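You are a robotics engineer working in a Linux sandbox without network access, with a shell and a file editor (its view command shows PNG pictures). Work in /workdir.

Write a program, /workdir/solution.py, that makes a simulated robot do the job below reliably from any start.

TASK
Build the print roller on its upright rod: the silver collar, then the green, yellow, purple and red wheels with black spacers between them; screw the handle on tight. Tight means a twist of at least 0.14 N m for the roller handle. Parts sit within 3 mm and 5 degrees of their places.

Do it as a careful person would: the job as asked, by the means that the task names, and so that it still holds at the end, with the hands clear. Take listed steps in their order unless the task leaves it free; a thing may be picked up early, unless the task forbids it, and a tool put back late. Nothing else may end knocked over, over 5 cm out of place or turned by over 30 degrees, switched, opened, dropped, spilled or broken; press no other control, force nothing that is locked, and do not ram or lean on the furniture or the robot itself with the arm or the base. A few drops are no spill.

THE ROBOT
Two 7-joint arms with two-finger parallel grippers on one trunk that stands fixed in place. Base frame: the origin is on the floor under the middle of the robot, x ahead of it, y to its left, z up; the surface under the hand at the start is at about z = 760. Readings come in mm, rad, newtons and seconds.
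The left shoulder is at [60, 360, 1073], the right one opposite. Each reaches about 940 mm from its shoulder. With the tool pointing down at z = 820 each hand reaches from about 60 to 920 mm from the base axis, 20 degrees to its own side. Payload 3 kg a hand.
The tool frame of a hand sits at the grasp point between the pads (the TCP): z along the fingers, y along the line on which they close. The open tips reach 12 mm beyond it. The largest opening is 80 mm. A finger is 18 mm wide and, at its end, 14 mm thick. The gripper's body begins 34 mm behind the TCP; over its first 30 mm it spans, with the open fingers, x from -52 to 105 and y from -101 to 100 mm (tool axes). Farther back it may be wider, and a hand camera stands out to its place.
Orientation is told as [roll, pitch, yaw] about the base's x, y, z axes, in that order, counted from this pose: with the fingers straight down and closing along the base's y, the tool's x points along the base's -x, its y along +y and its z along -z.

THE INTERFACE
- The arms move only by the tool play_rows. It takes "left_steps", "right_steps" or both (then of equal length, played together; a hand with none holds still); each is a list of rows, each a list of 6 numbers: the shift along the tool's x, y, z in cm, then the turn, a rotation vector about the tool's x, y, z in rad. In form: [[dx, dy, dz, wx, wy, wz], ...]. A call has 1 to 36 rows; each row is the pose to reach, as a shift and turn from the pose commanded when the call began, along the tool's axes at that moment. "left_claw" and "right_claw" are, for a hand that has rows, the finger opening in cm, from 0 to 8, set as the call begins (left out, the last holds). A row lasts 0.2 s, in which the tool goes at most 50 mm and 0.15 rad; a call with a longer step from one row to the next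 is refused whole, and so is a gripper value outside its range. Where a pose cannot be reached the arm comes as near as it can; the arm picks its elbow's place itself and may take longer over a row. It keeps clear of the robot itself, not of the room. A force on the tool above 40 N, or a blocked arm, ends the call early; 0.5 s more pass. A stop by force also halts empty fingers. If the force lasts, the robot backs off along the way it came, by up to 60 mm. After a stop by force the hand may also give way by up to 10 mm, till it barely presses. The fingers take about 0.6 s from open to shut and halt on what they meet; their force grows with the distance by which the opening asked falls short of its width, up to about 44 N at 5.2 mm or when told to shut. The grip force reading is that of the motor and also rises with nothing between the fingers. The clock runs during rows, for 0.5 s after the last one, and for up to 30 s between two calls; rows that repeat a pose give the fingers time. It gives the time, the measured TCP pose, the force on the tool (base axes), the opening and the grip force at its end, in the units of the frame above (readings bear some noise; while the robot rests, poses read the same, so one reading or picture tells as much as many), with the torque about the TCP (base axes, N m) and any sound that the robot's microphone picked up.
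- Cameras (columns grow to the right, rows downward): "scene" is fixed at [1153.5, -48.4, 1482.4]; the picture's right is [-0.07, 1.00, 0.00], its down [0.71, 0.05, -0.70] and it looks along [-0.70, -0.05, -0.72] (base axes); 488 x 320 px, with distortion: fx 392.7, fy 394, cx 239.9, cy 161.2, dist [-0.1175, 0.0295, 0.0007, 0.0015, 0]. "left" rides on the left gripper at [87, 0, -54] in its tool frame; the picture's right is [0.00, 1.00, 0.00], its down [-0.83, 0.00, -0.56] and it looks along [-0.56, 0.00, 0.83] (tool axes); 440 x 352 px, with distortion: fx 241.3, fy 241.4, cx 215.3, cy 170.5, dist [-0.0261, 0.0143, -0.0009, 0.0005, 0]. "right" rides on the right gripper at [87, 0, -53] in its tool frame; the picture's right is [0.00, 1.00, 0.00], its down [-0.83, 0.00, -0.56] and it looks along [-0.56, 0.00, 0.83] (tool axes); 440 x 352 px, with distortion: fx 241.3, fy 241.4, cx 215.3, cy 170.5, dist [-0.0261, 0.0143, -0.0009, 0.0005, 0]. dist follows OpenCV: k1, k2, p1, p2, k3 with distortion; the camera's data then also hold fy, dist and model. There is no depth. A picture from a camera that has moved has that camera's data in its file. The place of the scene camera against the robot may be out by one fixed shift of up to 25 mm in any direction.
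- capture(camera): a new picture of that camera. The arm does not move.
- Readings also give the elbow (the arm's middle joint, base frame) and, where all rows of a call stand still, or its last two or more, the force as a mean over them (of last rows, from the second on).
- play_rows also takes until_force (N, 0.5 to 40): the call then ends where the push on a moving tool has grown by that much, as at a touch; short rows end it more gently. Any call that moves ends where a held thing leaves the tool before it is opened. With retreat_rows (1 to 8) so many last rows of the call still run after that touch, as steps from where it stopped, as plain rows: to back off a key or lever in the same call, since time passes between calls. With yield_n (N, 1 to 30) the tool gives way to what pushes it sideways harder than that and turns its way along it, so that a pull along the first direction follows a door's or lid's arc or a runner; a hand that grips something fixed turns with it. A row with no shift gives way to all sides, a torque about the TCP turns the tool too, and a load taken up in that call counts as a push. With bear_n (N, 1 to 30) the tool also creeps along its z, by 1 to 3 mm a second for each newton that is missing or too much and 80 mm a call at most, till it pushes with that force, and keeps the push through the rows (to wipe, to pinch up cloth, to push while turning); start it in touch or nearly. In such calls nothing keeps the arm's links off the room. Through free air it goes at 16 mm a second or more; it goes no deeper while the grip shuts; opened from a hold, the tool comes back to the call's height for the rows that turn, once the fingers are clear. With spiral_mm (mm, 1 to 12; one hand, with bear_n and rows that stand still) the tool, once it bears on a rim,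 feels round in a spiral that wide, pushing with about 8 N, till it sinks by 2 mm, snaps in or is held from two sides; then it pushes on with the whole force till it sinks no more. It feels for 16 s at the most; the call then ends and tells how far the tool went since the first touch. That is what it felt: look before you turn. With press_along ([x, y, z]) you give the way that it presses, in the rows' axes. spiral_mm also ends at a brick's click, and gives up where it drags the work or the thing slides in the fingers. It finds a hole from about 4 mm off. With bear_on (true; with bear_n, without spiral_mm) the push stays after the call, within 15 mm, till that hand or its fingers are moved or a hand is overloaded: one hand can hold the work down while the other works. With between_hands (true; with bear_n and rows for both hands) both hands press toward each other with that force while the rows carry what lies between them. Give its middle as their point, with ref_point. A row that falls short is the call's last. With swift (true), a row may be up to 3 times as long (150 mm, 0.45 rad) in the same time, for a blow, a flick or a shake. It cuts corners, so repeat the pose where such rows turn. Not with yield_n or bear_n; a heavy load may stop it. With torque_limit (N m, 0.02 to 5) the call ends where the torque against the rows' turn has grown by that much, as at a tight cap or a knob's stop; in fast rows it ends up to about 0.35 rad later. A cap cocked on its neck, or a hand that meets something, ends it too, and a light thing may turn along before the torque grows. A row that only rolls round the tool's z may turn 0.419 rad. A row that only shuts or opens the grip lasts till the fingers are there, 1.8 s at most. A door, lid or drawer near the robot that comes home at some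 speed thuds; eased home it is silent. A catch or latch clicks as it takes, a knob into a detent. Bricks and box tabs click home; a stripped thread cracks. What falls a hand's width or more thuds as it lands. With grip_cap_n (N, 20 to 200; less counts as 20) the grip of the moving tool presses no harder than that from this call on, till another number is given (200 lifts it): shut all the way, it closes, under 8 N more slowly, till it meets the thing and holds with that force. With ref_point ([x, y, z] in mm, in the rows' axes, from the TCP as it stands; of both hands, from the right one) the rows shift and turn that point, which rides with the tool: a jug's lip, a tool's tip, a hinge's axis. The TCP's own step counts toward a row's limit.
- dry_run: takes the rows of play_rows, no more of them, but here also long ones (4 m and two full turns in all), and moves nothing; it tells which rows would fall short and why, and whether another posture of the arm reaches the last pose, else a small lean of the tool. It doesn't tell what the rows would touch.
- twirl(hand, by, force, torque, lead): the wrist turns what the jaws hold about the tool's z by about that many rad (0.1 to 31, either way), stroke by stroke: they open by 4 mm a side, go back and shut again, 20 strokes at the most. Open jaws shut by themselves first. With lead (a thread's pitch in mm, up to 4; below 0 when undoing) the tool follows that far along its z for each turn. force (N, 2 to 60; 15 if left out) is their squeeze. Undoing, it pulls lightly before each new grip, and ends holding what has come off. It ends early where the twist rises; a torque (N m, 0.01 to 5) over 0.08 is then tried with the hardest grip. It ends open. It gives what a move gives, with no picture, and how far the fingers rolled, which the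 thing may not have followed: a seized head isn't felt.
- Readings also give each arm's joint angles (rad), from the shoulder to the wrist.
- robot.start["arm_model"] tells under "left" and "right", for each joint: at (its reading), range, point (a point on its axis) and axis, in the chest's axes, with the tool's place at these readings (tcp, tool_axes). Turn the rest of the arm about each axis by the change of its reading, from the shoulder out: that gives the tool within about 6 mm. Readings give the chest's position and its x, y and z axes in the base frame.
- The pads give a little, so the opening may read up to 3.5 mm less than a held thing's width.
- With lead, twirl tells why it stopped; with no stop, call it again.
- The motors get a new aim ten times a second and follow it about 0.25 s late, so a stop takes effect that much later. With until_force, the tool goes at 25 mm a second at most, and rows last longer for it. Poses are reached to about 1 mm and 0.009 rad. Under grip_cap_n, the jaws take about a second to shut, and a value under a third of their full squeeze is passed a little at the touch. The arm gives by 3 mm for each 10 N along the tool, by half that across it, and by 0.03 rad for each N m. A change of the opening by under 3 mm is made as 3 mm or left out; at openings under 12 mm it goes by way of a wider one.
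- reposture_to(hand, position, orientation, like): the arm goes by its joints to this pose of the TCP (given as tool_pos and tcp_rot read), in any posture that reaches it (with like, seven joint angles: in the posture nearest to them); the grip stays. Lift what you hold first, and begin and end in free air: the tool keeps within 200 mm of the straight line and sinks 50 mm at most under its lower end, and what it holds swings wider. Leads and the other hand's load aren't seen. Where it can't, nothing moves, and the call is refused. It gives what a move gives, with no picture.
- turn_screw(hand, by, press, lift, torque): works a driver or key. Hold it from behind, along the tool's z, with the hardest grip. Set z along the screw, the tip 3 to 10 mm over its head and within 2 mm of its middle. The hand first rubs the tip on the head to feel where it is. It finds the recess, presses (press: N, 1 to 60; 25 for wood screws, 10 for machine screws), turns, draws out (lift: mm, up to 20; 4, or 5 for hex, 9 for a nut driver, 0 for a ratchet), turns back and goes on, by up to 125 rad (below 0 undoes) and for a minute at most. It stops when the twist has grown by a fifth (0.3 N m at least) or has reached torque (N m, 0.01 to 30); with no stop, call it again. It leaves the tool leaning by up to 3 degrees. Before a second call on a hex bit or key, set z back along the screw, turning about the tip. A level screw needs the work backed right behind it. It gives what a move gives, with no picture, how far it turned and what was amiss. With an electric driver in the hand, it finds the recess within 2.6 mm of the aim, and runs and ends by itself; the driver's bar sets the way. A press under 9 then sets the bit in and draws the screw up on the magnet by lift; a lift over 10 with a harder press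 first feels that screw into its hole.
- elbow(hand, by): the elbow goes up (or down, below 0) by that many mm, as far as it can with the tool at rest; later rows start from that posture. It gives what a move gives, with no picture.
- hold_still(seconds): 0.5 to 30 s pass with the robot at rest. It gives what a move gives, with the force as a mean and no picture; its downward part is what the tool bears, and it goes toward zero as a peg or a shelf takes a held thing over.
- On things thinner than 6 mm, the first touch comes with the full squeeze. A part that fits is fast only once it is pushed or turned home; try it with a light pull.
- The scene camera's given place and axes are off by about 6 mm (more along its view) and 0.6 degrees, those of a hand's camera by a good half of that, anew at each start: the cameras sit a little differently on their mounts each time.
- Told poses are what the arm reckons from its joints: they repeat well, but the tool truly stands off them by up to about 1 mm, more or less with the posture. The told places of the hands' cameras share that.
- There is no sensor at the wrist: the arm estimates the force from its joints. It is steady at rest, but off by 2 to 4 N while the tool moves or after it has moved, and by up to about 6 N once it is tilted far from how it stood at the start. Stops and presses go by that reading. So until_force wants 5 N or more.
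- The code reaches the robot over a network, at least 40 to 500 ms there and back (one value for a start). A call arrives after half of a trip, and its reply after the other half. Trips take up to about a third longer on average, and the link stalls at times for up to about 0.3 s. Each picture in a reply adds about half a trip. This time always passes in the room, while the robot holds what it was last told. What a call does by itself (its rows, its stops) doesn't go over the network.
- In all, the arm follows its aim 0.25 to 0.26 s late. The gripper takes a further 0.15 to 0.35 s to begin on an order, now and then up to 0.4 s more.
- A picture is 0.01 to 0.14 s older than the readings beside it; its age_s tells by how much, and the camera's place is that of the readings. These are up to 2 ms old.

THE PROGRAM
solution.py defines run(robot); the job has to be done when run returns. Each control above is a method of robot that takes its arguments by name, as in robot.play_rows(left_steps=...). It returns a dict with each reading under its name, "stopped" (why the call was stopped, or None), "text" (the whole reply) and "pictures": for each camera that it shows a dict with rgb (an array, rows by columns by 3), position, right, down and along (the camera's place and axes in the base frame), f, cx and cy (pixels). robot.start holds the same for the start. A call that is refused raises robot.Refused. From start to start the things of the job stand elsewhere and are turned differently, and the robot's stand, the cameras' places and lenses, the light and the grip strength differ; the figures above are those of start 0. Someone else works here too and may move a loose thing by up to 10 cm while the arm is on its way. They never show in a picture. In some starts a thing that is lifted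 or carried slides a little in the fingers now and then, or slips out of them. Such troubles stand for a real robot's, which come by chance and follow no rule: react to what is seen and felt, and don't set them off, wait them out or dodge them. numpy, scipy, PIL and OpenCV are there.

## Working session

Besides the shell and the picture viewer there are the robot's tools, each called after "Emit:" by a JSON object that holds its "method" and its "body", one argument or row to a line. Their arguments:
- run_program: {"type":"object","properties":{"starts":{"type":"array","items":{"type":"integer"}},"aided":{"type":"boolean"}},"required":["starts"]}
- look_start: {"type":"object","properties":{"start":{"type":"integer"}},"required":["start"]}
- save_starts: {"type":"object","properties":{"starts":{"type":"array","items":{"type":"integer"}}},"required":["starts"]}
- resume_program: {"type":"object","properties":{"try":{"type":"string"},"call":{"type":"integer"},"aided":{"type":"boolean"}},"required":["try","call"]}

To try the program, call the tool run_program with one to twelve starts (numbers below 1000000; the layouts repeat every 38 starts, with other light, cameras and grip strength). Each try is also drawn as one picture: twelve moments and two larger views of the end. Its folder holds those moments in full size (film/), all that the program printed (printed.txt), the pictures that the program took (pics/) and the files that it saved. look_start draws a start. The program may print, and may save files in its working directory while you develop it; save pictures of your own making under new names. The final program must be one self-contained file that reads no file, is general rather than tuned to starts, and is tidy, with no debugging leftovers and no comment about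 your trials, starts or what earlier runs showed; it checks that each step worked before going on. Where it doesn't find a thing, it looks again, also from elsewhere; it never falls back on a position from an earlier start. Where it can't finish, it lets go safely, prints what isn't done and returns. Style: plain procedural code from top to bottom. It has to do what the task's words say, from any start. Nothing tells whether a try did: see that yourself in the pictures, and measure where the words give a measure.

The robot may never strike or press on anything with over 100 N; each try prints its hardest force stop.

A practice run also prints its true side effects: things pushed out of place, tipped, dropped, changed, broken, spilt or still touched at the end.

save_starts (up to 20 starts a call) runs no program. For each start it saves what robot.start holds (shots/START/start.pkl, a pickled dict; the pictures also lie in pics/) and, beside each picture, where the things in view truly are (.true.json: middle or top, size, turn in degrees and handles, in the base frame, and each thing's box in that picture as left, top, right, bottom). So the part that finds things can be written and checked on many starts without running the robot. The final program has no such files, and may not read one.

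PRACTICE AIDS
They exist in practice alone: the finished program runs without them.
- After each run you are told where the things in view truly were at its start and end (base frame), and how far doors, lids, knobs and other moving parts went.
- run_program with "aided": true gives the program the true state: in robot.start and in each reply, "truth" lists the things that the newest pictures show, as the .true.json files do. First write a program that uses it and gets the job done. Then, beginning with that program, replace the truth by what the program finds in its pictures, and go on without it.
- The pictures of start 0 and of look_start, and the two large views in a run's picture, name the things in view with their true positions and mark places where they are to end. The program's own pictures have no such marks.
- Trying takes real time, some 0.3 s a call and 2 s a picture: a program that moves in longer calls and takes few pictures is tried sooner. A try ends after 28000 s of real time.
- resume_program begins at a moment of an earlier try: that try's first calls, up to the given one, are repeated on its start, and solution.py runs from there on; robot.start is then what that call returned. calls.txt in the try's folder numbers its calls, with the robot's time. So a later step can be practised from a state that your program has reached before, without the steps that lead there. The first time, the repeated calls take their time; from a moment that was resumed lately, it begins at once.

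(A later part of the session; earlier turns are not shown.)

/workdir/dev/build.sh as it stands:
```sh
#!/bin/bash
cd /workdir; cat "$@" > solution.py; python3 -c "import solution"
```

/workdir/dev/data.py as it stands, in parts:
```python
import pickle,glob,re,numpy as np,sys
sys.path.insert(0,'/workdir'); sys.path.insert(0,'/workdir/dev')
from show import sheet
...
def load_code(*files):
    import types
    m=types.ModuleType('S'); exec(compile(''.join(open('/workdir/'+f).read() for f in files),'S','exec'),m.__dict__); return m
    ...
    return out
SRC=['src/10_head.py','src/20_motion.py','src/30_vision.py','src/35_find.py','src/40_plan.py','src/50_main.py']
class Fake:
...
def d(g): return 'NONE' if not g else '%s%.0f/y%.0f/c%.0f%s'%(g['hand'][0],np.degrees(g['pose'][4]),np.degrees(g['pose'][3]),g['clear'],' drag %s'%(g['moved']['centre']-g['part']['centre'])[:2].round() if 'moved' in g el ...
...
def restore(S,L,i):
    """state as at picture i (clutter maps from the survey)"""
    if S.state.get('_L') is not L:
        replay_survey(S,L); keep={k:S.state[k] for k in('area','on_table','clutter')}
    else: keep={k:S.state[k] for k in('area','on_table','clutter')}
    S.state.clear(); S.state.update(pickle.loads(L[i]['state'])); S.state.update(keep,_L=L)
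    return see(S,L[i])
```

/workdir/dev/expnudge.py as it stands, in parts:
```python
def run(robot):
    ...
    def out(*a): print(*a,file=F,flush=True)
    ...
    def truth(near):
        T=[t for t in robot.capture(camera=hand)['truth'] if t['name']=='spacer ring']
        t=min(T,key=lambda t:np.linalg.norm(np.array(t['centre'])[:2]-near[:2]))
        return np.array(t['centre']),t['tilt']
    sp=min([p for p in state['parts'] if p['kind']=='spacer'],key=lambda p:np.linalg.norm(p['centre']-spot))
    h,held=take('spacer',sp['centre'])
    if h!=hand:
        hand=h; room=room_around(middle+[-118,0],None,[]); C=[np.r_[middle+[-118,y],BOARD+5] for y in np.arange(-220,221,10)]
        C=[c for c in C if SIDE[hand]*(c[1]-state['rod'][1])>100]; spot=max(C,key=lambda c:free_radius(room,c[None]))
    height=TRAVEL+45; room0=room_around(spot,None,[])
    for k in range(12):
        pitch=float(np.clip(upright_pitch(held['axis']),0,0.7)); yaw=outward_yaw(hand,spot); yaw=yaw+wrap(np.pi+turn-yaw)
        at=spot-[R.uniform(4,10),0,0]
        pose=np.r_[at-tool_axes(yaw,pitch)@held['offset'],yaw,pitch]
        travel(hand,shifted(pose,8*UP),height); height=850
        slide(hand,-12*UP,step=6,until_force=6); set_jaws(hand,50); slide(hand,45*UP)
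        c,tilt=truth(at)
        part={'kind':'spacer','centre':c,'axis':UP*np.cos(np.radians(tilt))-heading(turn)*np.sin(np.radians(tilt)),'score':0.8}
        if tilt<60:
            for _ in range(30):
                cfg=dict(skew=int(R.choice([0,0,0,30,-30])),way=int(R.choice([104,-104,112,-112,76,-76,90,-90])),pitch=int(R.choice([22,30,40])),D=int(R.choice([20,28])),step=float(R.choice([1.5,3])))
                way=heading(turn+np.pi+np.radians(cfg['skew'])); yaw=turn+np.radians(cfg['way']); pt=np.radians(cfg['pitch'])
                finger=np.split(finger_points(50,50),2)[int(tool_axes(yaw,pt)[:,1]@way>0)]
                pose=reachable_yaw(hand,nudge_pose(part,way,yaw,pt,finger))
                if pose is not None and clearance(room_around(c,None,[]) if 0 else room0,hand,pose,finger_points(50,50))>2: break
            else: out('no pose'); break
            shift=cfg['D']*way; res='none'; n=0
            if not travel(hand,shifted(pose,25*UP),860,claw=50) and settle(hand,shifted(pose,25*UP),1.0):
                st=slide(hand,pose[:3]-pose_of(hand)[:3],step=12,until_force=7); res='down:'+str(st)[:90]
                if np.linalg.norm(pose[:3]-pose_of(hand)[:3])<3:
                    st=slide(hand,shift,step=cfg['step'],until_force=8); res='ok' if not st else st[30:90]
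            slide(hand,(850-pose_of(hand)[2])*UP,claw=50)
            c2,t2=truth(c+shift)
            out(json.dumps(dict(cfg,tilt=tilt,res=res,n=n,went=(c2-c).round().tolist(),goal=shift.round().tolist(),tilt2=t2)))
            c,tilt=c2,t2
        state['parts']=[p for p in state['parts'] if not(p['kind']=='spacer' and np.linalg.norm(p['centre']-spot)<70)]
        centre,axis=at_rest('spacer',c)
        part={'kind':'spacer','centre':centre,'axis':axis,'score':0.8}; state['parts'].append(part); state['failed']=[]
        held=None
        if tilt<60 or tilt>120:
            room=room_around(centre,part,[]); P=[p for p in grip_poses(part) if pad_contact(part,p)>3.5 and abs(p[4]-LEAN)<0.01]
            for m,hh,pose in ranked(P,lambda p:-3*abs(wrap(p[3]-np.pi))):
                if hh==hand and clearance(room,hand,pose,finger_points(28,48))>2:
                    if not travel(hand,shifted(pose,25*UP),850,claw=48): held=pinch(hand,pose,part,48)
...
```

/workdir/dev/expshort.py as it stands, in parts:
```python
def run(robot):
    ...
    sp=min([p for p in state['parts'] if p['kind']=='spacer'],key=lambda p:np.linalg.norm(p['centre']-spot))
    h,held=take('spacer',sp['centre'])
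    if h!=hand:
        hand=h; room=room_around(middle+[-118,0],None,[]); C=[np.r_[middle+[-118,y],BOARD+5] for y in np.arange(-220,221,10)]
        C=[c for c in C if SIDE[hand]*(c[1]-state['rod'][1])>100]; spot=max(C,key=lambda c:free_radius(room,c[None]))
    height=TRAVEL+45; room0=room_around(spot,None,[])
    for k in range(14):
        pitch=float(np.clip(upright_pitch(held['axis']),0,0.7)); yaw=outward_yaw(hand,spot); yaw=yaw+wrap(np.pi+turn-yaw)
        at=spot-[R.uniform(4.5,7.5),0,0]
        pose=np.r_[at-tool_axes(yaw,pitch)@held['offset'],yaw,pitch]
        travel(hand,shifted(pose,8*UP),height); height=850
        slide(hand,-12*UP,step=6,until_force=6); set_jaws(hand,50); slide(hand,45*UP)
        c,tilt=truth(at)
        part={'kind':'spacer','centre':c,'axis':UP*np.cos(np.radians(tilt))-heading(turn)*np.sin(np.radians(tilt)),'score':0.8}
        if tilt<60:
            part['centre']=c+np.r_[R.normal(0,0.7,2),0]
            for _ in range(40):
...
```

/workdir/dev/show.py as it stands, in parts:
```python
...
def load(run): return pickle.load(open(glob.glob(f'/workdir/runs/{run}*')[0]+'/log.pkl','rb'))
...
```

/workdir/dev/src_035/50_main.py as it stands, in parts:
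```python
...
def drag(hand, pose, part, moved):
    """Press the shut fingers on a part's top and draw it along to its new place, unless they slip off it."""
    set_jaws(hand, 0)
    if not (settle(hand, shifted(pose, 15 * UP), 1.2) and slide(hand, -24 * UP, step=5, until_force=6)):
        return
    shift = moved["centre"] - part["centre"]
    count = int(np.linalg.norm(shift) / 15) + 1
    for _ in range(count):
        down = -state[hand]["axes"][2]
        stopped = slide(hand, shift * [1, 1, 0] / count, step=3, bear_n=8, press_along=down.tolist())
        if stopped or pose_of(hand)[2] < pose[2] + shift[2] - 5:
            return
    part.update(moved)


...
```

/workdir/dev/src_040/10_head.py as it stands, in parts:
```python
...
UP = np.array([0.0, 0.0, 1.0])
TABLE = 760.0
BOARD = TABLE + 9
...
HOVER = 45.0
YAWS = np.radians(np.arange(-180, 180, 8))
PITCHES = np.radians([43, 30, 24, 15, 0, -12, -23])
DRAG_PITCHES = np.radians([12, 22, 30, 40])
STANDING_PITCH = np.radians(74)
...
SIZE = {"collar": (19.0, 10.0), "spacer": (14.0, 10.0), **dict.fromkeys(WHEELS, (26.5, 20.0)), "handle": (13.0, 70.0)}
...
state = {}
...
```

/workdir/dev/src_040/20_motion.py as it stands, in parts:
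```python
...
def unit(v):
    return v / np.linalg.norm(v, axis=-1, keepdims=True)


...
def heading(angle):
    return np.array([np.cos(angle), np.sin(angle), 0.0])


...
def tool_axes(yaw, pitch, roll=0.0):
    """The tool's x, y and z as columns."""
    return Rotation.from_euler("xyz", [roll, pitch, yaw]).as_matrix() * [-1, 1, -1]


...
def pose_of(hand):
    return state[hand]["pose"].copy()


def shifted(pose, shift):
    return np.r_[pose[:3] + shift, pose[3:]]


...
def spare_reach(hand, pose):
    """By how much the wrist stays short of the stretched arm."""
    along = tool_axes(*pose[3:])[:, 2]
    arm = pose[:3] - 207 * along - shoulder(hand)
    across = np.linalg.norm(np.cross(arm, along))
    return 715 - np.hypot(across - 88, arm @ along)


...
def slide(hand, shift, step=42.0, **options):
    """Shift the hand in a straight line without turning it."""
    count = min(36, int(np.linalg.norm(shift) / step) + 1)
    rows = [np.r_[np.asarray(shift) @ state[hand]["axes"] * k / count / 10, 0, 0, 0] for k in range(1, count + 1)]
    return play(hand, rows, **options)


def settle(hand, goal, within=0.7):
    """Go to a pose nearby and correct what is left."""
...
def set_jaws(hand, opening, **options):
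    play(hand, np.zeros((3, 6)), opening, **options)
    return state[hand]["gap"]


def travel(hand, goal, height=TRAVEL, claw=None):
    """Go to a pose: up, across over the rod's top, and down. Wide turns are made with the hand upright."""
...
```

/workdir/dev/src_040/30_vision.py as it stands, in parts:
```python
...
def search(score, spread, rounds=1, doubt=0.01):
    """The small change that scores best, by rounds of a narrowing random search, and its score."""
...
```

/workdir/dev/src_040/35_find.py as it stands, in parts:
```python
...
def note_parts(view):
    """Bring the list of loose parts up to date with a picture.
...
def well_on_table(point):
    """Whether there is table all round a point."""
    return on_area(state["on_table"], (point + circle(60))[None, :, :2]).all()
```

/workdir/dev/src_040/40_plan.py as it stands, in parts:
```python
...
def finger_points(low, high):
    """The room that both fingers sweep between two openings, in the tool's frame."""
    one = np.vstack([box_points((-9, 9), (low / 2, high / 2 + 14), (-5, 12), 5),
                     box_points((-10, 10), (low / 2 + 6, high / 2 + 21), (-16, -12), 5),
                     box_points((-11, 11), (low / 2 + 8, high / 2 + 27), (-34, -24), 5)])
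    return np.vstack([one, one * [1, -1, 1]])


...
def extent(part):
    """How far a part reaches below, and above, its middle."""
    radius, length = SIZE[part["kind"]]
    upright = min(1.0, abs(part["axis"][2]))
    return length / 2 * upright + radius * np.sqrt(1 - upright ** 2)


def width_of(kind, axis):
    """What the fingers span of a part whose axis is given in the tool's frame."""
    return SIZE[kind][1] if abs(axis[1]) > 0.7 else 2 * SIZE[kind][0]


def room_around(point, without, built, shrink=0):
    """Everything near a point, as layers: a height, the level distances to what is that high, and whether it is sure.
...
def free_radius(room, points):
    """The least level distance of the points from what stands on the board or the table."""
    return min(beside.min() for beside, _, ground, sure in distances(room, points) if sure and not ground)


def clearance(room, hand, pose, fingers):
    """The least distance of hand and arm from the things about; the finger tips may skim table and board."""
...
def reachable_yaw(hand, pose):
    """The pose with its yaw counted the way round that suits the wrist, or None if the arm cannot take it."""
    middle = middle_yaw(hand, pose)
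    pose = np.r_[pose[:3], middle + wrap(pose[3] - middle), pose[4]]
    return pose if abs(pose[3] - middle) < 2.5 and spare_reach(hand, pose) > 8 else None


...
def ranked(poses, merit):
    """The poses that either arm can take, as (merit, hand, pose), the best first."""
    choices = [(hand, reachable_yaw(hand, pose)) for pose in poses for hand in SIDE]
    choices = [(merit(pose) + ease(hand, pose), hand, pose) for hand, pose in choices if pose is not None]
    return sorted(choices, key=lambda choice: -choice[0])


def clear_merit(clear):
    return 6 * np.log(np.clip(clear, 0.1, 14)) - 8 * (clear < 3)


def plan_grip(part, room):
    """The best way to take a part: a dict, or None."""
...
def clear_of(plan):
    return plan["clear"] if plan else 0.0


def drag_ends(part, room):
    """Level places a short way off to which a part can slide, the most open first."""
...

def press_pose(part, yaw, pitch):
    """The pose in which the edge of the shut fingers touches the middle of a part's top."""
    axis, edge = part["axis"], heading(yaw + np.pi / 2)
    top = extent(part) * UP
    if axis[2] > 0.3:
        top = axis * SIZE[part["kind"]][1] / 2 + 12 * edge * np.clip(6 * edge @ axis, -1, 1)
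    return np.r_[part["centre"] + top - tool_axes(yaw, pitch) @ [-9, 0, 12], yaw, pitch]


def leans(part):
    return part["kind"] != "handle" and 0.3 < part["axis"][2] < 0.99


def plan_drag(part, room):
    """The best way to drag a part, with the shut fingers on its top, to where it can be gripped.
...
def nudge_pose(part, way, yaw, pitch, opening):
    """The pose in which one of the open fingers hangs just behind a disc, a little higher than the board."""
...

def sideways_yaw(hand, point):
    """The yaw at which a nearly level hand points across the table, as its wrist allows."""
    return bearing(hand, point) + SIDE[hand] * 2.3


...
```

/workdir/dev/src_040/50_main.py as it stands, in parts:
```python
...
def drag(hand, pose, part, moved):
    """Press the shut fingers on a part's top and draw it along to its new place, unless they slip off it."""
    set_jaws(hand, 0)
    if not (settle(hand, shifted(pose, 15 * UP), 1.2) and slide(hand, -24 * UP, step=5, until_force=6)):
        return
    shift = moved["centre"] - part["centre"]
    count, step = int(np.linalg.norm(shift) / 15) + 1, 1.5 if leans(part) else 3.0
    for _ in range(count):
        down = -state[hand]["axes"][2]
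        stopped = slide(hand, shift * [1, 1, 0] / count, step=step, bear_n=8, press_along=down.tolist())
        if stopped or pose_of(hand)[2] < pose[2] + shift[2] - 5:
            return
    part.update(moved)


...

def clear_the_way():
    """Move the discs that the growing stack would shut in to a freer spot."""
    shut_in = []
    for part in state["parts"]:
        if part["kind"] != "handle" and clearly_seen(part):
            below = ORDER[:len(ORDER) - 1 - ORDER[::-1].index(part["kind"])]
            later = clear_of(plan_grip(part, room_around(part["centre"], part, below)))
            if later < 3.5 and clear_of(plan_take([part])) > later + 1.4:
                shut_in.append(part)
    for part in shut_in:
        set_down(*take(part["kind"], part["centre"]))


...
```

```bash
cd /workdir; python3 - <<'E'
s=open('dev/expnudge.py').read()
a=s.index("        if tilt<60:\n            for _ in range(30):"); b=s.index("        state['parts']=[p for p in state['parts'] if not(")
new='''        if 10<tilt<60:
            part['centre']=c+np.r_[R.normal(0,0.7,2),0]
            for _ in range(40):
                cfg=dict(side=int(R.choice([-1,1])),yaw=int(R.choice([28,36])),aside=int(R.choice([4,7])),off=int(R.choice([0,15,30])),low=float(R.choice([0,1.3])))
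                sd=cfg['side']; yaw=turn+np.pi+sd*np.radians(cfg['yaw']); way=heading(yaw-sd*np.pi/2)
                pose=reachable_yaw(hand,shifted(nudge_pose(part,way,yaw,np.radians(26),44),cfg['aside']*heading(yaw)-cfg['low']*UP))
                shift=20*heading(yaw-sd*np.radians(90-cfg['off']))
                if pose is not None and min(clearance(room0,hand,shifted(pose,t*shift),finger_points(44,44)) for t in (0,1))>2: break
            else: out('no pose'); break
            res='none'
            if not travel(hand,shifted(pose,25*UP),860,claw=44) and settle(hand,shifted(pose,25*UP),1.0):
                st=slide(hand,pose[:3]-pose_of(hand)[:3],step=12,until_force=7); res='down:'+str(st)[30:70]
                if np.linalg.norm(pose[:3]-pose_of(hand)[:3])<3:
                    st=slide(hand,shift,step=3,until_force=8); res='ok' if not st else 'SPIKE'+re.search(r'limit at (\\d+)',st).group(1) if 'limit at' in st else 'stop'
            slide(hand,(850-pose_of(hand)[2])*UP); set_jaws(hand,50)
            c2,t2=truth(c+shift); w=c2-c
            out(json.dumps(dict(cfg,tilt=tilt,res=res,went=[round(-w@heading(turn)),round(sd*w@heading(turn+np.pi/2))],tilt2=t2)))
            c,tilt=c2,t2
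'''
s=s[:a]+new+s[b:]
s=s.replace("R.uniform(4,10)","R.uniform(4.5,7.5)").replace("range(12):","range(15):")
open('dev/expoblique.py','w').write(s)
E
dev/build.sh src/*.py dev/expoblique.py
```

```text
(no output)
```

Emit:
{"method": "run_program", "body": {
  "starts": [2,25,55,63,78,93],
  "aided": true
}}

```text
start 2: the program ran to its end; ended at 413 s after 262 calls; force stops 0; side effects: none; picture: runs/042_start2/film.png
truly, at the start (base frame, mm): collar middle [702.0, -245.0, 774.0], turned 116.0 degrees; print wheel middle [795.0, -250.0, 779.0], turned -90.0 degrees; spacer ring middle [660.0, 173.0, 774.0], turned 72.0 degrees; print wheel middle [801.0, 199.0, 779.0], turned -107.0 degrees; spacer ring middle [684.0, -118.0, 774.0], turned 31.0 degrees; print wheel middle [795.0, -160.0, 779.0], turned -90.0 degrees; spacer ring middle [724.0, 221.0, 774.0], turned 88.0 degrees; print wheel middle [797.0, 51.0, 779.0], turned -13.0 degrees; roller handle middle [665.0, -172.0, 784.0], turned 62.0 degrees; roller rod middle [795.0, -50.0, 870.0], turned -90.0 degrees; roller work board middle [725.0, -50.0, 782.0], turned -90.0 degrees
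truly, at the end (base frame, mm): collar middle [702.0, -245.0, 774.0], turned 116.0 degrees; print wheel middle [795.0, -250.0, 779.0], turned -90.0 degrees; spacer ring middle [657.0, 98.0, 774.0], turned 64.0 degrees; print wheel middle [801.0, 199.0, 779.0], turned -107.0 degrees; spacer ring middle [684.0, -118.0, 774.0], turned 31.0 degrees; print wheel middle [795.0, -160.0, 779.0], turned -90.0 degrees; spacer ring middle [725.0, 221.0, 774.0], turned 88.0 degrees; print wheel middle [797.0, 51.0, 779.0], turned -13.0 degrees; roller handle middle [661.0, -170.0, 784.0], turned 138.0 degrees; roller work board middle [725.0, -50.0, 782.0], turned -90.0 degrees; roller rod middle [795.0, -50.0, 870.0], turned -90.0 degrees; bottle cap middle [920.0, 150.0, 766.0], turned -90.0 degrees; violet paint jar middle [955.0, -67.0, 779.0], turned -98.0 degrees; paint jar lid middle [990.0, 165.0, 765.0], turned -70.0 degrees; grass painting middle [961.0, -51.0, 760.0], its own corners [[887.0, 53.0, 760.0], [890.0, -158.0, 760.0], [1038.0, -155.0, 760.0], [1037.0, 55.0, 760.0]], 100% lying open; mixing cup middle [932.0, -136.0, 775.0], turned -90.0 degrees

start 25: the program ran to its end; ended at 480 s after 288 calls; force stops 0; side effects: none; picture: runs/042_start25/film.png
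truly, at the start (base frame, mm): collar middle [701.0, -240.0, 774.0], turned 58.0 degrees; print wheel middle [777.0, -239.0, 779.0], turned -40.0 degrees; spacer ring middle [666.0, 228.0, 774.0], turned 175.0 degrees; print wheel middle [790.0, 150.0, 779.0], turned -90.0 degrees; spacer ring middle [736.0, -20.0, 774.0], turned 36.0 degrees; print wheel middle [811.0, -140.0, 779.0], turned -117.0 degrees; spacer ring middle [609.0, 51.0, 774.0], turned 86.0 degrees; print wheel middle [785.0, 60.0, 779.0], turned -90.0 degrees; roller handle middle [645.0, -131.0, 784.0], turned -173.0 degrees; roller rod middle [795.0, -50.0, 870.0], turned -90.0 degrees; roller work board middle [725.0, -50.0, 782.0], turned -90.0 degrees; wide flat paintbrush middle [913.0, -170.0, 794.0], turned 65.0 degrees; mixing cup middle [932.0, -136.0, 775.0], turned -90.0 degrees
truly, at the end (base frame, mm): collar middle [701.0, -240.0, 774.0], turned 58.0 degrees; print wheel middle [777.0, -239.0, 779.0], turned -40.0 degrees; spacer ring middle [655.0, 157.0, 774.0], turned -18.0 degrees; print wheel middle [790.0, 150.0, 779.0], turned -90.0 degrees; spacer ring middle [736.0, -20.0, 774.0], turned 36.0 degrees; print wheel middle [811.0, -140.0, 779.0], turned -117.0 degrees; spacer ring middle [609.0, 51.0, 774.0], turned 86.0 degrees; print wheel middle [785.0, 60.0, 779.0], turned -90.0 degrees; roller handle middle [645.0, -135.0, 784.0], turned -98.0 degrees; roller work board middle [725.0, -50.0, 782.0], turned -90.0 degrees; roller rod middle [795.0, -50.0, 870.0], turned -90.0 degrees; bottle cap middle [920.0, 150.0, 766.0], turned -90.0 degrees; paint jar lid middle [990.0, 165.0, 765.0], turned -70.0 degrees; blank drawing sheet middle [945.0, 335.0, 760.0],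 its own corners [[864.0, 434.0, 760.0], [879.0, 225.0, 760.0], [1026.0, 235.0, 760.0], [1012.0, 445.0, 760.0]], 100% lying open; grass painting middle [961.0, -51.0, 760.0], its own corners [[887.0, 53.0, 760.0], [890.0, -158.0, 760.0], [1038.0, -155.0, 760.0], [1037.0, 55.0, 760.0]], 100% lying open; violet paint jar middle [955.0, -67.0, 779.0], turned -98.0 degrees

start 55: the program ran to its end; ended at 442 s after 293 calls; force stops 0; side effects: none; picture: runs/042_start55/film.png
truly, at the start (base frame, mm): collar middle [728.0, -88.0, 774.0], turned 10.0 degrees; print wheel middle [795.0, -100.0, 779.0], turned -90.0 degrees; spacer ring middle [648.0, 125.0, 774.0], turned -164.0 degrees; print wheel middle [800.0, 335.0, 779.0], turned 169.0 degrees; spacer ring middle [740.0, 273.0, 774.0], turned -108.0 degrees; print wheel middle [804.0, -19.0, 779.0], turned -56.0 degrees; spacer ring middle [637.0, 48.0, 774.0], turned -159.0 degrees; print wheel middle [797.0, 203.0, 779.0], turned 100.0 degrees; roller handle middle [723.0, -187.0, 781.0], turned -56.0 degrees; roller rod middle [795.0, 100.0, 870.0], turned -90.0 degrees; roller work board middle [725.0, 100.0, 782.0], turned -90.0 degrees; bottle cap middle [920.0, 300.0, 766.0], turned -90.0 degrees
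truly, at the end (base frame, mm): collar middle [728.0, -88.0, 774.0], turned 10.0 degrees; print wheel middle [795.0, -100.0, 779.0], turned -90.0 degrees; spacer ring middle [648.0, 125.0, 774.0], turned -164.0 degrees; print wheel middle [800.0, 335.0, 779.0], turned 169.0 degrees; spacer ring middle [657.0, 269.0, 774.0], turned -17.0 degrees; print wheel middle [804.0, -19.0, 779.0], turned -56.0 degrees; spacer ring middle [637.0, 48.0, 774.0], turned -159.0 degrees; print wheel middle [797.0, 203.0, 779.0], turned 100.0 degrees; roller handle middle [723.0, -187.0, 780.0], turned -56.0 degrees; roller work board middle [725.0, 100.0, 782.0], turned -90.0 degrees; roller rod middle [795.0, 100.0, 870.0], turned -90.0 degrees; bottle cap middle [920.0, 300.0, 766.0], turned -90.0 degrees; paint jar lid middle [990.0, 315.0, 765.0], turned -70.0 degrees; violet paint jar middle [955.0, 83.0, 779.0], turned -98.0 degrees; grass painting middle [961.0, 99.0, 760.0], its own corners [[887.0, 203.0, 760.0], [890.0, -8.0, 760.0], [1038.0, -5.0, 760.0], [1037.0, 205.0, 760.0]], 100% lying open; blank drawing sheet middle [945.0, 485.0, 760.0], its own corners [[864.0, 584.0, 760.0], [879.0, 375.0, 760.0], [1026.0, 385.0, 760.0], [1012.0, 595.0, 760.0]], 100% lying open

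start 63: the program ran to its end; ended at 545 s after 289 calls; force stops 0; side effects: none; picture: runs/042_start63/film.png
truly, at the start (base frame, mm): collar middle [701.0, -240.0, 774.0], turned 58.0 degrees; print wheel middle [777.0, -239.0, 779.0], turned -40.0 degrees; spacer ring middle [666.0, 228.0, 774.0], turned 175.0 degrees; print wheel middle [790.0, 150.0, 779.0], turned -90.0 degrees; spacer ring middle [736.0, -20.0, 774.0], turned 36.0 degrees; print wheel middle [811.0, -140.0, 779.0], turned -117.0 degrees; spacer ring middle [609.0, 51.0, 774.0], turned 86.0 degrees; print wheel middle [785.0, 60.0, 779.0], turned -90.0 degrees; roller handle middle [645.0, -131.0, 784.0], turned -173.0 degrees; roller rod middle [795.0, -50.0, 870.0], turned -90.0 degrees; roller work board middle [725.0, -50.0, 782.0], turned -90.0 degrees
truly, at the end (base frame, mm): collar middle [701.0, -240.0, 774.0], turned 58.0 degrees; print wheel middle [777.0, -239.0, 779.0], turned -40.0 degrees; spacer ring middle [666.0, 228.0, 774.0], turned 175.0 degrees; print wheel middle [790.0, 150.0, 779.0], turned -90.0 degrees; spacer ring middle [736.0, -20.0, 774.0], turned 36.0 degrees; print wheel middle [811.0, -140.0, 779.0], turned -117.0 degrees; spacer ring middle [656.0, 99.0, 774.0], turned 74.0 degrees; print wheel middle [785.0, 60.0, 779.0], turned -90.0 degrees; roller handle middle [645.0, -135.0, 784.0], turned -98.0 degrees; roller work board middle [725.0, -50.0, 782.0], turned -90.0 degrees; roller rod middle [795.0, -50.0, 870.0], turned -90.0 degrees; bottle cap middle [920.0, 150.0, 766.0], turned -90.0 degrees; violet paint jar middle [955.0, -67.0, 779.0], turned -98.0 degrees; grass painting middle [961.0, -50.0, 760.0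], its own corners [[887.0, 53.0, 760.0], [890.0, -158.0, 760.0], [1038.0, -154.0, 760.0], [1037.0, 55.0, 760.0]], 100% lying open; mixing cup middle [932.0, -136.0, 775.0], turned -90.0 degrees; wide flat paintbrush middle [913.0, -170.0, 794.0], turned 65.0 degrees

start 78: the program ran to its end; ended at 459 s after 277 calls; force stops 0; side effects: none; picture: runs/042_start78/film.png
truly, at the start (base frame, mm): collar middle [702.0, -245.0, 774.0], turned 116.0 degrees; print wheel middle [795.0, -250.0, 779.0], turned -90.0 degrees; spacer ring middle [660.0, 173.0, 774.0], turned 72.0 degrees; print wheel middle [801.0, 199.0, 779.0], turned -107.0 degrees; spacer ring middle [684.0, -118.0, 774.0], turned 31.0 degrees; print wheel middle [795.0, -160.0, 779.0], turned -90.0 degrees; spacer ring middle [724.0, 221.0, 774.0], turned 88.0 degrees; print wheel middle [797.0, 51.0, 779.0], turned -13.0 degrees; roller handle middle [665.0, -172.0, 784.0], turned 62.0 degrees
truly, at the end (base frame, mm): collar middle [702.0, -245.0, 774.0], turned 116.0 degrees; print wheel middle [795.0, -250.0, 779.0], turned -90.0 degrees; spacer ring middle [660.0, 100.0, 774.0], turned 38.0 degrees; print wheel middle [801.0, 199.0, 779.0], turned -107.0 degrees; spacer ring middle [684.0, -118.0, 774.0], turned 31.0 degrees; print wheel middle [795.0, -160.0, 779.0], turned -90.0 degrees; spacer ring middle [724.0, 221.0, 774.0], turned 88.0 degrees; print wheel middle [797.0, 51.0, 779.0], turned -13.0 degrees; roller handle middle [667.0, -173.0, 784.0], turned -3.0 degrees; roller work board middle [725.0, -50.0, 782.0], turned -90.0 degrees; roller rod middle [795.0, -50.0, 870.0], turned -90.0 degrees; bottle cap middle [920.0, 150.0, 766.0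], turned -90.0 degrees; grass painting middle [961.0, -51.0, 760.0], its own corners [[887.0, 53.0, 760.0], [890.0, -158.0, 760.0], [1038.0, -155.0, 760.0], [1037.0, 55.0, 760.0]], 100% lying open; mixing cup middle [932.0, -136.0, 775.0], turned -90.0 degrees; wide flat paintbrush middle [913.0, -170.0, 794.0], turned 65.0 degrees; blank drawing sheet middle [945.0, 335.0, 760.0], its own corners [[864.0, 434.0, 760.0], [879.0, 225.0, 760.0], [1026.0, 235.0, 760.0], [1012.0, 445.0, 760.0]], 100% lying open

start 93: the program ran to its end; ended at 500 s after 289 calls; force stops 1, the hardest at 40 N; side effects: none; picture: runs/042_start93/film.png
truly, at the start (base frame, mm): collar middle [728.0, -88.0, 774.0], turned 10.0 degrees; print wheel middle [795.0, -100.0, 779.0], turned -90.0 degrees; spacer ring middle [648.0, 125.0, 774.0], turned -164.0 degrees; print wheel middle [800.0, 335.0, 779.0], turned 169.0 degrees; spacer ring middle [740.0, 273.0, 774.0], turned -108.0 degrees; print wheel middle [804.0, -19.0, 779.0], turned -56.0 degrees; spacer ring middle [637.0, 48.0, 774.0], turned -159.0 degrees; print wheel middle [797.0, 203.0, 779.0], turned 100.0 degrees; roller handle middle [723.0, -187.0, 781.0], turned -56.0 degrees; roller rod middle [795.0, 100.0, 870.0], turned -90.0 degrees; roller work board middle [725.0, 100.0, 782.0], turned -90.0 degrees
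truly, at the end (base frame, mm): collar middle [728.0, -88.0, 774.0], turned 10.0 degrees; print wheel middle [795.0, -100.0, 779.0], turned -90.0 degrees; spacer ring middle [648.0, 125.0, 774.0], turned -164.0 degrees; print wheel middle [800.0, 335.0, 779.0], turned 169.0 degrees; spacer ring middle [657.0, 269.0, 774.0], turned -109.0 degrees; print wheel middle [804.0, -19.0, 779.0], turned -56.0 degrees; spacer ring middle [637.0, 48.0, 774.0], turned -159.0 degrees; print wheel middle [797.0, 203.0, 779.0], turned 100.0 degrees; roller handle middle [723.0, -187.0, 780.0], turned -56.0 degrees; roller work board middle [725.0, 100.0, 782.0], turned -90.0 degrees; roller rod middle [795.0, 100.0, 870.0], turned -90.0 degrees; bottle cap middle [920.0, 300.0, 766.0], turned -90.0 degrees; paint jar lid middle [990.0, 315.0, 765.0], turned -70.0 degrees; violet paint jar middle [955.0, 83.0, 779.0], turned -98.0 degrees; grass painting middle [961.0, 99.0, 760.0], its own corners [[887.0, 203.0, 760.0], [890.0, -8.0, 760.0], [1038.0, -5.0, 760.0], [1037.0, 205.0, 760.0]], 100% lying open; blank drawing sheet middle [945.0, 485.0, 760.0], its own corners [[864.0, 584.0, 760.0], [879.0, 375.0, 760.0], [1026.0, 385.0, 760.0], [1012.0, 595.0, 760.0]], 100% lying open
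```

```bash
cd /workdir; cp dev/final_036.py solution.py; cat > /tmp/t18.py <<'E'
import glob,json,collections,sys,numpy as np
R=[json.loads(l) for f in glob.glob('/workdir/runs/%s_start*/exp.txt'%sys.argv[1]) for l in open(f) if l.startswith('{')]
print(len(R))
o=lambda r:'rim' if 60<r['tilt2']<120 else 'flat' if r['tilt2']<5 or r['tilt2']>175 else 'lean'
for key in (('off','aside'),('off','yaw'),('low',)):
    C=collections.defaultdict(collections.Counter); W=collections.defaultdict(list)
    for r in R:
        k=tuple(r[x] for x in key); C[k][o(r)]+=1
        if o(r)=='flat': W[k].append(r['went'])
        if r['res']!='ok': C[k][r['res']]+=1
    for k in sorted(C): print(key,k,dict(C[k]),W[k] and (np.mean(W[k],0).round().tolist(),np.std(W[k],0).round().tolist()))
for r in R:
    if o(r)!='flat' or r['res']!='ok': print(list(r.values()))
E
python3 /tmp/t18.py 042
```

```text
87
('off', 'aside') (0, 4) {'flat': 6} ([7.0, 10.0], [2.0, 2.0])
('off', 'aside') (0, 7) {'flat': 12, 'lean': 1} ([9.0, 11.0], [3.0, 2.0])
('off', 'aside') (15, 4) {'flat': 11, 'lean': 3} ([9.0, 10.0], [2.0, 2.0])
('off', 'aside') (15, 7) {'flat': 8, 'lean': 12} ([8.0, 9.0], [2.0, 2.0])
('off', 'aside') (30, 4) {'lean': 11, 'flat': 7} ([8.0, 8.0], [1.0, 2.0])
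('off', 'aside') (30, 7) {'lean': 16} []
('off', 'yaw') (0, 28) {'flat': 12, 'lean': 1} ([8.0, 11.0], [3.0, 2.0])
('off', 'yaw') (0, 36) {'flat': 6} ([8.0, 10.0], [2.0, 2.0])
('off', 'yaw') (15, 28) {'flat': 10, 'lean': 8} ([9.0, 10.0], [2.0, 2.0])
('off', 'yaw') (15, 36) {'flat': 9, 'lean': 7} ([8.0, 9.0], [3.0, 2.0])
('off', 'yaw') (30, 28) {'lean': 16, 'flat': 1} ([9.0, 12.0], [0.0, 0.0])
('off', 'yaw') (30, 36) {'lean': 11, 'flat': 6} ([8.0, 8.0], [1.0, 2.0])
('low',) (0.0,) {'lean': 30, 'flat': 19} ([9.0, 10.0], [3.0, 2.0])
('low',) (1.3,) {'flat': 25, 'lean': 13} ([8.0, 9.0], [2.0, 2.0])
[1, 28, 7, 30, 0.0, 27, 'ok', [1, 1], 26]
[-1, 36, 4, 30, 0.0, 23, 'ok', [2, 3], 21]
[-1, 36, 7, 15, 0.0, 28, 'ok', [6, 7], 21]
[-1, 36, 7, 30, 0.0, 22, 'ok', [0, 0], 22]
[-1, 28, 4, 30, 0.0, 30, 'ok', [6, 7], 21]
[-1, 36, 7, 30, 0.0, 22, 'ok', [0, 0], 22]
[1, 28, 4, 30, 0.0, 29, 'ok', [4, 5], 23]
[1, 36, 7, 30, 0.0, 30, 'ok', [4, 4], 23]
[-1, 28, 7, 30, 0.0, 31, 'ok', [2, 3], 26]
[1, 28, 7, 30, 0.0, 30, 'ok', [1, 0], 28]
[1, 28, 4, 30, 1.3, 32, 'ok', [7, 9], 21]
[1, 28, 4, 15, 1.3, 32, 'ok', [7, 11], 20]
[1, 28, 7, 15, 0.0, 31, 'ok', [1, 3], 28]
[1, 36, 4, 30, 1.3, 28, 'ok', [4, 5], 22]
[-1, 28, 4, 30, 0.0, 31, 'ok', [6, 7], 21]
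[-1, 28, 4, 30, 0.0, 27, 'ok', [2, 3], 24]
[1, 28, 7, 0, 0.0, 27, 'ok', [6, 10], 20]
[1, 28, 7, 15, 0.0, 31, 'ok', [3, 4], 25]
[-1, 28, 4, 15, 0.0, 26, 'ok', [4, 6], 21]
[-1, 28, 7, 30, 1.3, 31, 'ok', [6, 8], 21]
[-1, 28, 7, 15, 1.3, 26, 'ok', [5, 8], 21]
[1, 28, 4, 30, 1.3, 29, 'ok', [6, 7], 21]
[1, 28, 7, 15, 1.3, 31, 'ok', [8, 11], 20]
[1, 36, 7, 30, 0.0, 30, 'ok', [5, 5], 23]
[1, 36, 4, 30, 0.0, 32, 'ok', [5, 5], 23]
[1, 36, 7, 15, 0.0, 28, 'ok', [3, 4], 24]
[1, 36, 7, 15, 0.0, 27, 'ok', [4, 6], 22]
[1, 36, 7, 30, 0.0, 29, 'ok', [1, 2], 27]
[1, 36, 4, 15, 0.0, 30, 'ok', [7, 8], 21]
[1, 36, 4, 30, 0.0, 30, 'ok', [4, 5], 23]
[1, 36, 7, 30, 1.3, 29, 'ok', [4, 5], 23]
[1, 28, 7, 15, 1.3, 30, 'ok', [7, 11], 20]
[1, 28, 7, 30, 0.0, 30, 'ok', [3, 4], 25]
[1, 28, 7, 30, 1.3, 27, 'ok', [3, 3], 23]
[1, 28, 7, 30, 0.0, 26, 'ok', [3, 3], 23]
[1, 36, 7, 30, 1.3, 28, 'ok', [4, 3], 23]
[1, 36, 7, 15, 0.0, 30, 'ok', [3, 4], 24]
[1, 28, 7, 15, 0.0, 24, 'ok', [0, 0], 24]
[1, 28, 7, 30, 1.3, 21, 'ok', [0, 0], 21]
[1, 28, 7, 30, 1.3, 30, 'ok', [4, 4], 23]
[-1, 28, 4, 30, 0.0, 30, 'ok', [6, 8], 21]
[1, 36, 7, 15, 0.0, 29, 'ok', [5, 8], 21]
[1, 36, 7, 15, 0.0, 28, 'ok', [3, 4], 24]
```

```bash
cd /workdir; grep -n -B3 -A1 -i 'limit\|force stop\|40 N' runs/042_start93/calls.txt | cut -c1-210 | head -12; head -3 runs/042_start93/calls.txt | cut -c1-200; grep -v '^{' runs/042_start93/exp.txt
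python3 - <<'E'
p='src/40_plan.py'; s=open(p).read()
a=s.index('def press_pose'); b=s.index('def sideways_yaw')
new='''def edge_pose(point, yaw, pitch):
    """The pose in which the lowest edge of the finger tips runs through a point."""
    return np.r_[point - tool_axes(yaw, pitch) @ [-9, 0, 12], yaw, pitch]


def plan_drag(part, room):
    """The best way to drag a part, with the shut fingers on its top, to where it can be gripped."""
    poses = [edge_pose(part["centre"] + extent(part) * UP, yaw, pitch) for yaw in YAWS for pitch in DRAG_PITCHES]
    shut, apart, starts = finger_points(0, 0), finger_points(40, 40), []
    for merit, hand, pose in ranked(poses, lambda pose: 0.0):
        clear = min(clearance(room, hand, pose, shut), clearance(room, hand, shifted(pose, HOVER * UP), apart))
        if clear > 3:
            starts.append((merit, hand, pose, clear))
    for moved in drag_ends(part, room)[:12] if starts else []:
        shift, plans = moved["centre"] - part["centre"], []
        for merit, hand, pose, clear in starts:
            later = [shifted(pose, shift * [along, along, 1]) for along in (0.3, 0.6, 1.0)]
            clear = min(clear, *(clearance(room, hand, step, shut) for step in later))
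            if clear > 3 and spare_reach(hand, later[-1]) > 8:
                plans.append({"part": part, "hand": hand, "pose": pose, "opening": 40, "clear": clear,
                              "score": merit + clear_merit(clear), "moved": moved})
        if plans and clear_of(plan_grip(moved, room)) > 3.5:
            return max(plans, key=lambda plan: plan["score"])
    return None


def nudges_along(way, part, room):
    """The ways of pushing a leaning disc in a direction with the pad of one open finger, hung just behind it."""
    radius, length = SIZE[part["kind"]]
    opening, push, downhill = 2 * radius + 16, (radius + 6) * way, unit(part["axis"] * [1, 1, 0])
    centre = np.r_[(part["centre"] + (radius - 2) * way + 2 * downhill)[:2], TABLE + length / 2]
    if way @ downhill < 0.4 or not well_on_table(centre) or free_radius(room, centre[None]) < radius:
        return
    fingers, moved = finger_points(opening, opening), {**part, "centre": centre, "axis": UP}
    for aside in (4, 8, 11):
        poses = [edge_pose(np.r_[(part["centre"] + 5 * way + aside * heading(yaw))[:2], BOARD + 1.5], yaw, pitch)
                 for yaw in np.arctan2(way[1], way[0]) + [-np.pi / 2, np.pi / 2] for pitch in DRAG_PITCHES[1:]]
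        for merit, hand, pose in ranked(poses, lambda pose: 8 * way @ downhill - aside / 2):
            clear = clearance(room, hand, pose, fingers)
            for shift in (push, HOVER * UP, push + HOVER * UP) if clear > 3 else ():
                clear = min(clear, clearance(room, hand, shifted(pose, shift), fingers))
            if clear > 3 and spare_reach(hand, shifted(pose, push)) > 0:
                yield {"part": part, "hand": hand, "pose": pose, "opening": opening, "clear": clear,
                       "score": merit + clear_merit(clear), "moved": moved, "push": push}


def plan_nudge(part, room):
    """The best way to push a leaning disc off the board's edge, so that it lies flat where it can be got at."""
    plans = [max(nudges_along(heading(angle), part, room), key=lambda plan: plan["score"], default=None)
             for angle in np.radians(np.arange(-178, 180, 4))]
    for plan in sorted(filter(None, plans), key=lambda plan: -plan["score"])[:12:4]:
        if clear_of(plan_grip(plan["moved"], room)) > 3 or plan_drag(plan["moved"], room):
            return plan
    return None


def plan_take(parts):
    """How to grip one of these parts or, where none has room for that, how to move one out first; or None.

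    A leaning disc is never pressed on, as it could tip up under the fingers and jam.
    """
    for shrink in (0, 5, 12, 40):
        rooms = [(part, room_around(part["centre"], part, state["built"], shrink)) for part in parts]
        plans = [plan_grip(*room) for room in rooms]
        if not any(plans) or (max(map(clear_of, plans)) < 3 and not shrink):
            moves = [plan_nudge(part, room) if leans(part) else plan_drag(part, room) for part, room in rooms]
            plans = moves if any(moves) else plans
        if any(plans):
            return max(filter(None, plans), key=lambda plan: plan["score"])
    return None


'''
s=s[:a]+new+s[b:]
s=s.replace('''def width_of(kind, axis):''','''def leans(part):
    return part["kind"] != "handle" and 0.3 < part["axis"][2] < 0.99


def width_of(kind, axis):''')
s=s.replace('np.arctan2(way[1], way[0]) + [-np.pi / 2, np.pi / 2]','np.arctan2(way[1], way[0]) + np.radians([-90, 90])')
open(p,'w').write(s)
p='src/10_head.py'; s=open(p).read(); s=s.replace('[12, 22, 30, 40]','[12, 22, 26, 30, 40]'); open(p,'w').write(s)
p='src/50_main.py'; s=open(p).read()
s=s.replace('''    count, step = int(np.linalg.norm(shift) / 15) + 1, 1.5 if leans(part) else 3.0
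''','''    count = int(np.linalg.norm(shift) / 15) + 1
''').replace('/ count, step=step, bear_n','/ count, step=3, bear_n')
open(p,'w').write(s)
E
cat > /tmp/t19.py <<'E'
import sys,time; sys.path.insert(0,'/workdir/dev')
from data import *
S=load_code(*SRC)
for run in sys.argv[1:]:
    L=pickle.load(open(f'/workdir/runs/{run}/log.pkl','rb'))
    for i in (7,8):
        st=pickle.loads(L[i]['state'])
        if i==8 and not L[7]['tag'].endswith('clear_the_way'): continue
        v=restore(S,L,7)
        if i==8: S.note_parts(v)
        S.state['failed']=[]
        for p in [p for p in S.state['parts'] if S.leans(p)]:
            t=time.time(); g=S.plan_take([p])
            print(run,'survey' if i==7 else 'hover',p['centre'].round(1),p['axis'].round(2),d(g).replace('drag','push' if g and 'push' in g else 'drag'),g and 'push' in g and 'aside %.0f'%((g['pose'][:3]+S.tool_axes(*g['pose'][3:])@[-9,0,12]-p['centre'])@S.heading(g['pose'][3])),'%.0fs'%(time.time()-t),flush=True)
E
(timeout 560 python3 /tmp/t19.py 039_start90 039_start52 039_start57 039_start98 035_start95 035_start133 035_start136 030_start47 030_start85 > /tmp/o1.txt 2>&1 &); timeout 560 python3 /tmp/t19.py 040_start9 040_start85 040_start123 040_start161 039_start85 037_start47; sleep 20; cat /tmp/o1.txt
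```

```text
1 5.0 s play_rows
2 6.8 s play_rows
3 11.9 s play_rows
spot (np.float32(128.45117), 'left', array([607.75859593, 319.7612644 , 774.        ]))
040_start9 survey [698.8  47.  771.7] [ 0.53 -0.    0.85] l26/y24/c3 push [  7. -11.] aside 8 11s
040_start9 hover [698.5  48.3 772.9] [ 0.65 -0.02  0.76] l26/y24/c3 push [  7. -11.] aside 8 12s
040_start85 survey [696.3  49.8 771.4] [0.51 0.01 0.86] l26/y28/c3 push [  8. -11.] aside 11 15s
040_start85 hover [698.6  46.8 770.5] [0.44 0.03 0.9 ] l26/y28/c3 push [  8. -10.] aside 11 16s
040_start123 survey [698.9  47.4 770.7] [0.45 0.04 0.89] l26/y32/c3 push [  8. -10.] aside 11 11s
040_start123 hover [698.8  48.  770.5] [0.45 0.03 0.89] l26/y32/c3 push [  8. -10.] aside 11 11s
040_start161 survey [696.3  48.7 771.6] [ 0.53 -0.    0.85] l26/y28/c3 push [  8. -11.] aside 11 14s
040_start161 hover [699.3  47.9 770.3] [0.43 0.   0.9 ] l26/y28/c3 push [  8. -11.] aside 8 15s
039_start85 survey [696.7  50.  771.2] [0.5  0.   0.87] l26/y28/c4 push [  8. -11.] aside 11 15s
039_start90 survey [749.  105.1 770.9] [0.48 0.01 0.88] l26/y76/c13 push [14. -3.] aside 4 4s
039_start90 hover [747.8 104.1 771.9] [0.57 0.   0.82] l26/y76/c13 push [14. -3.] aside 4 4s
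039_start52 survey [747.7 103.8 771.4] [0.51 0.01 0.86] l26/y76/c13 push [14. -3.] aside 4 7s
039_start52 hover [746.7 102.7 771.5] [0.55 0.01 0.84] l26/y76/c13 push [14. -3.] aside 4 7s
039_start57 survey [708.8 239.7 776.5] [0.02 0.28 0.96] l15/y-92/c14 False 0s
039_start57 survey [750.9  41.7 770.9] [0.46 0.   0.89] l15/y-156/c5 False 1s
039_start57 hover [752.3  43.7 769.6] [0.35 0.01 0.94] l40/y72/c9 push [13. -4.] aside 4 4s
039_start57 hover [708.8 239.7 776.5] [0.02 0.28 0.96] l15/y-92/c14 False 0s
039_start98 survey [697.1 -51.6 771.5] [0.56 0.   0.83] r24/y-12/c3 False 3s
039_start98 hover [697.2 -51.  772.7] [ 0.65 -0.01  0.76] r24/y-12/c3 False 3s
035_start95 survey [709.8 241.2 776.2] [-0.01  0.27  0.96] l15/y-92/c14 False 0s
035_start95 survey [749.8  42.2 771.1] [ 0.48 -0.    0.88] l0/y-180/c3 False 1s
035_start133 survey [708.  238.9 776.4] [-0.01  0.28  0.96] l15/y-92/c14 False 0s
035_start133 survey [752.4  45.5 770.3] [ 0.42 -0.    0.91] l0/y-180/c3 False 2s
035_start136 survey [696.  -50.9 772.7] [ 0.65 -0.03  0.76] r24/y-12/c3 False 3s
035_start136 hover [696.8 -51.9 772.8] [ 0.65 -0.03  0.76] r24/y-12/c3 False 2s
030_start47 survey [696.8  47.5 771.4] [0.52 0.   0.86] NONE None 13s
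030_start47 hover [699.4  47.6 770.5] [0.42 0.03 0.91] l26/y28/c3 push [  8. -10.] aside 11 9sTraceback (most recent call last):
  File "/tmp/t19.py", line 7, in <module>
    st=pickle.loads(L[i]['state'])
                    ~^^^
IndexError: list index out of range
```

```bash
cd /workdir; ls; ls src dev; md5sum solution.py dev/final_036.py; wc -l src/*.py; cat dev/build.sh; cat /tmp/t19.py
```

```text
dev
pics
runs
shots
solution.py
src
start0
dev:
aided_main.py
build.sh
cam.py
collect.py
data.py
det.py
exp42.py
exp_main.py
expdrag.py
expnudge.py
expoblique.py
expshort.py
final_036.py
kin.py
lib0.py
mont.py
pl.py
push.py
shim.py
show.py
src_018
src_020
src_023
src_026
src_029
src_029b
src_034
src_035
src_036
src_039
src_040
summ.py

src:
10_head.py
20_motion.py
30_vision.py
35_find.py
40_plan.py
50_main.py
7bdd19d04f50718c8e8f6b860d012898  solution.py
7bdd19d04f50718c8e8f6b860d012898  dev/final_036.py
   55 src/10_head.py
  178 src/20_motion.py
  144 src/30_vision.py
  324 src/35_find.py
  335 src/40_plan.py
  448 src/50_main.py
 1484 total
#!/bin/bash
cd /workdir; cat "$@" > solution.py; python3 -c "import solution"
import sys,time; sys.path.insert(0,'/workdir/dev')
from data import *
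S=load_code(*SRC)
for run in sys.argv[1:]:
    L=pickle.load(open(f'/workdir/runs/{run}/log.pkl','rb'))
    for i in (7,8):
        st=pickle.loads(L[i]['state'])
        if i==8 and not L[7]['tag'].endswith('clear_the_way'): continue
        v=restore(S,L,7)
        if i==8: S.note_parts(v)
        S.state['failed']=[]
        for p in [p for p in S.state['parts'] if S.leans(p)]:
            t=time.time(); g=S.plan_take([p])
            print(run,'survey' if i==7 else 'hover',p['centre'].round(1),p['axis'].round(2),d(g).replace('drag','push' if g and 'push' in g else 'drag'),g and 'push' in g and 'aside %.0f'%((g['pose'][:3]+S.tool_axes(*g['pose'][3:])@[-9,0,12]-p['centre'])@S.heading(g['pose'][3])),'%.0fs'%(time.time()-t),flush=True)
```

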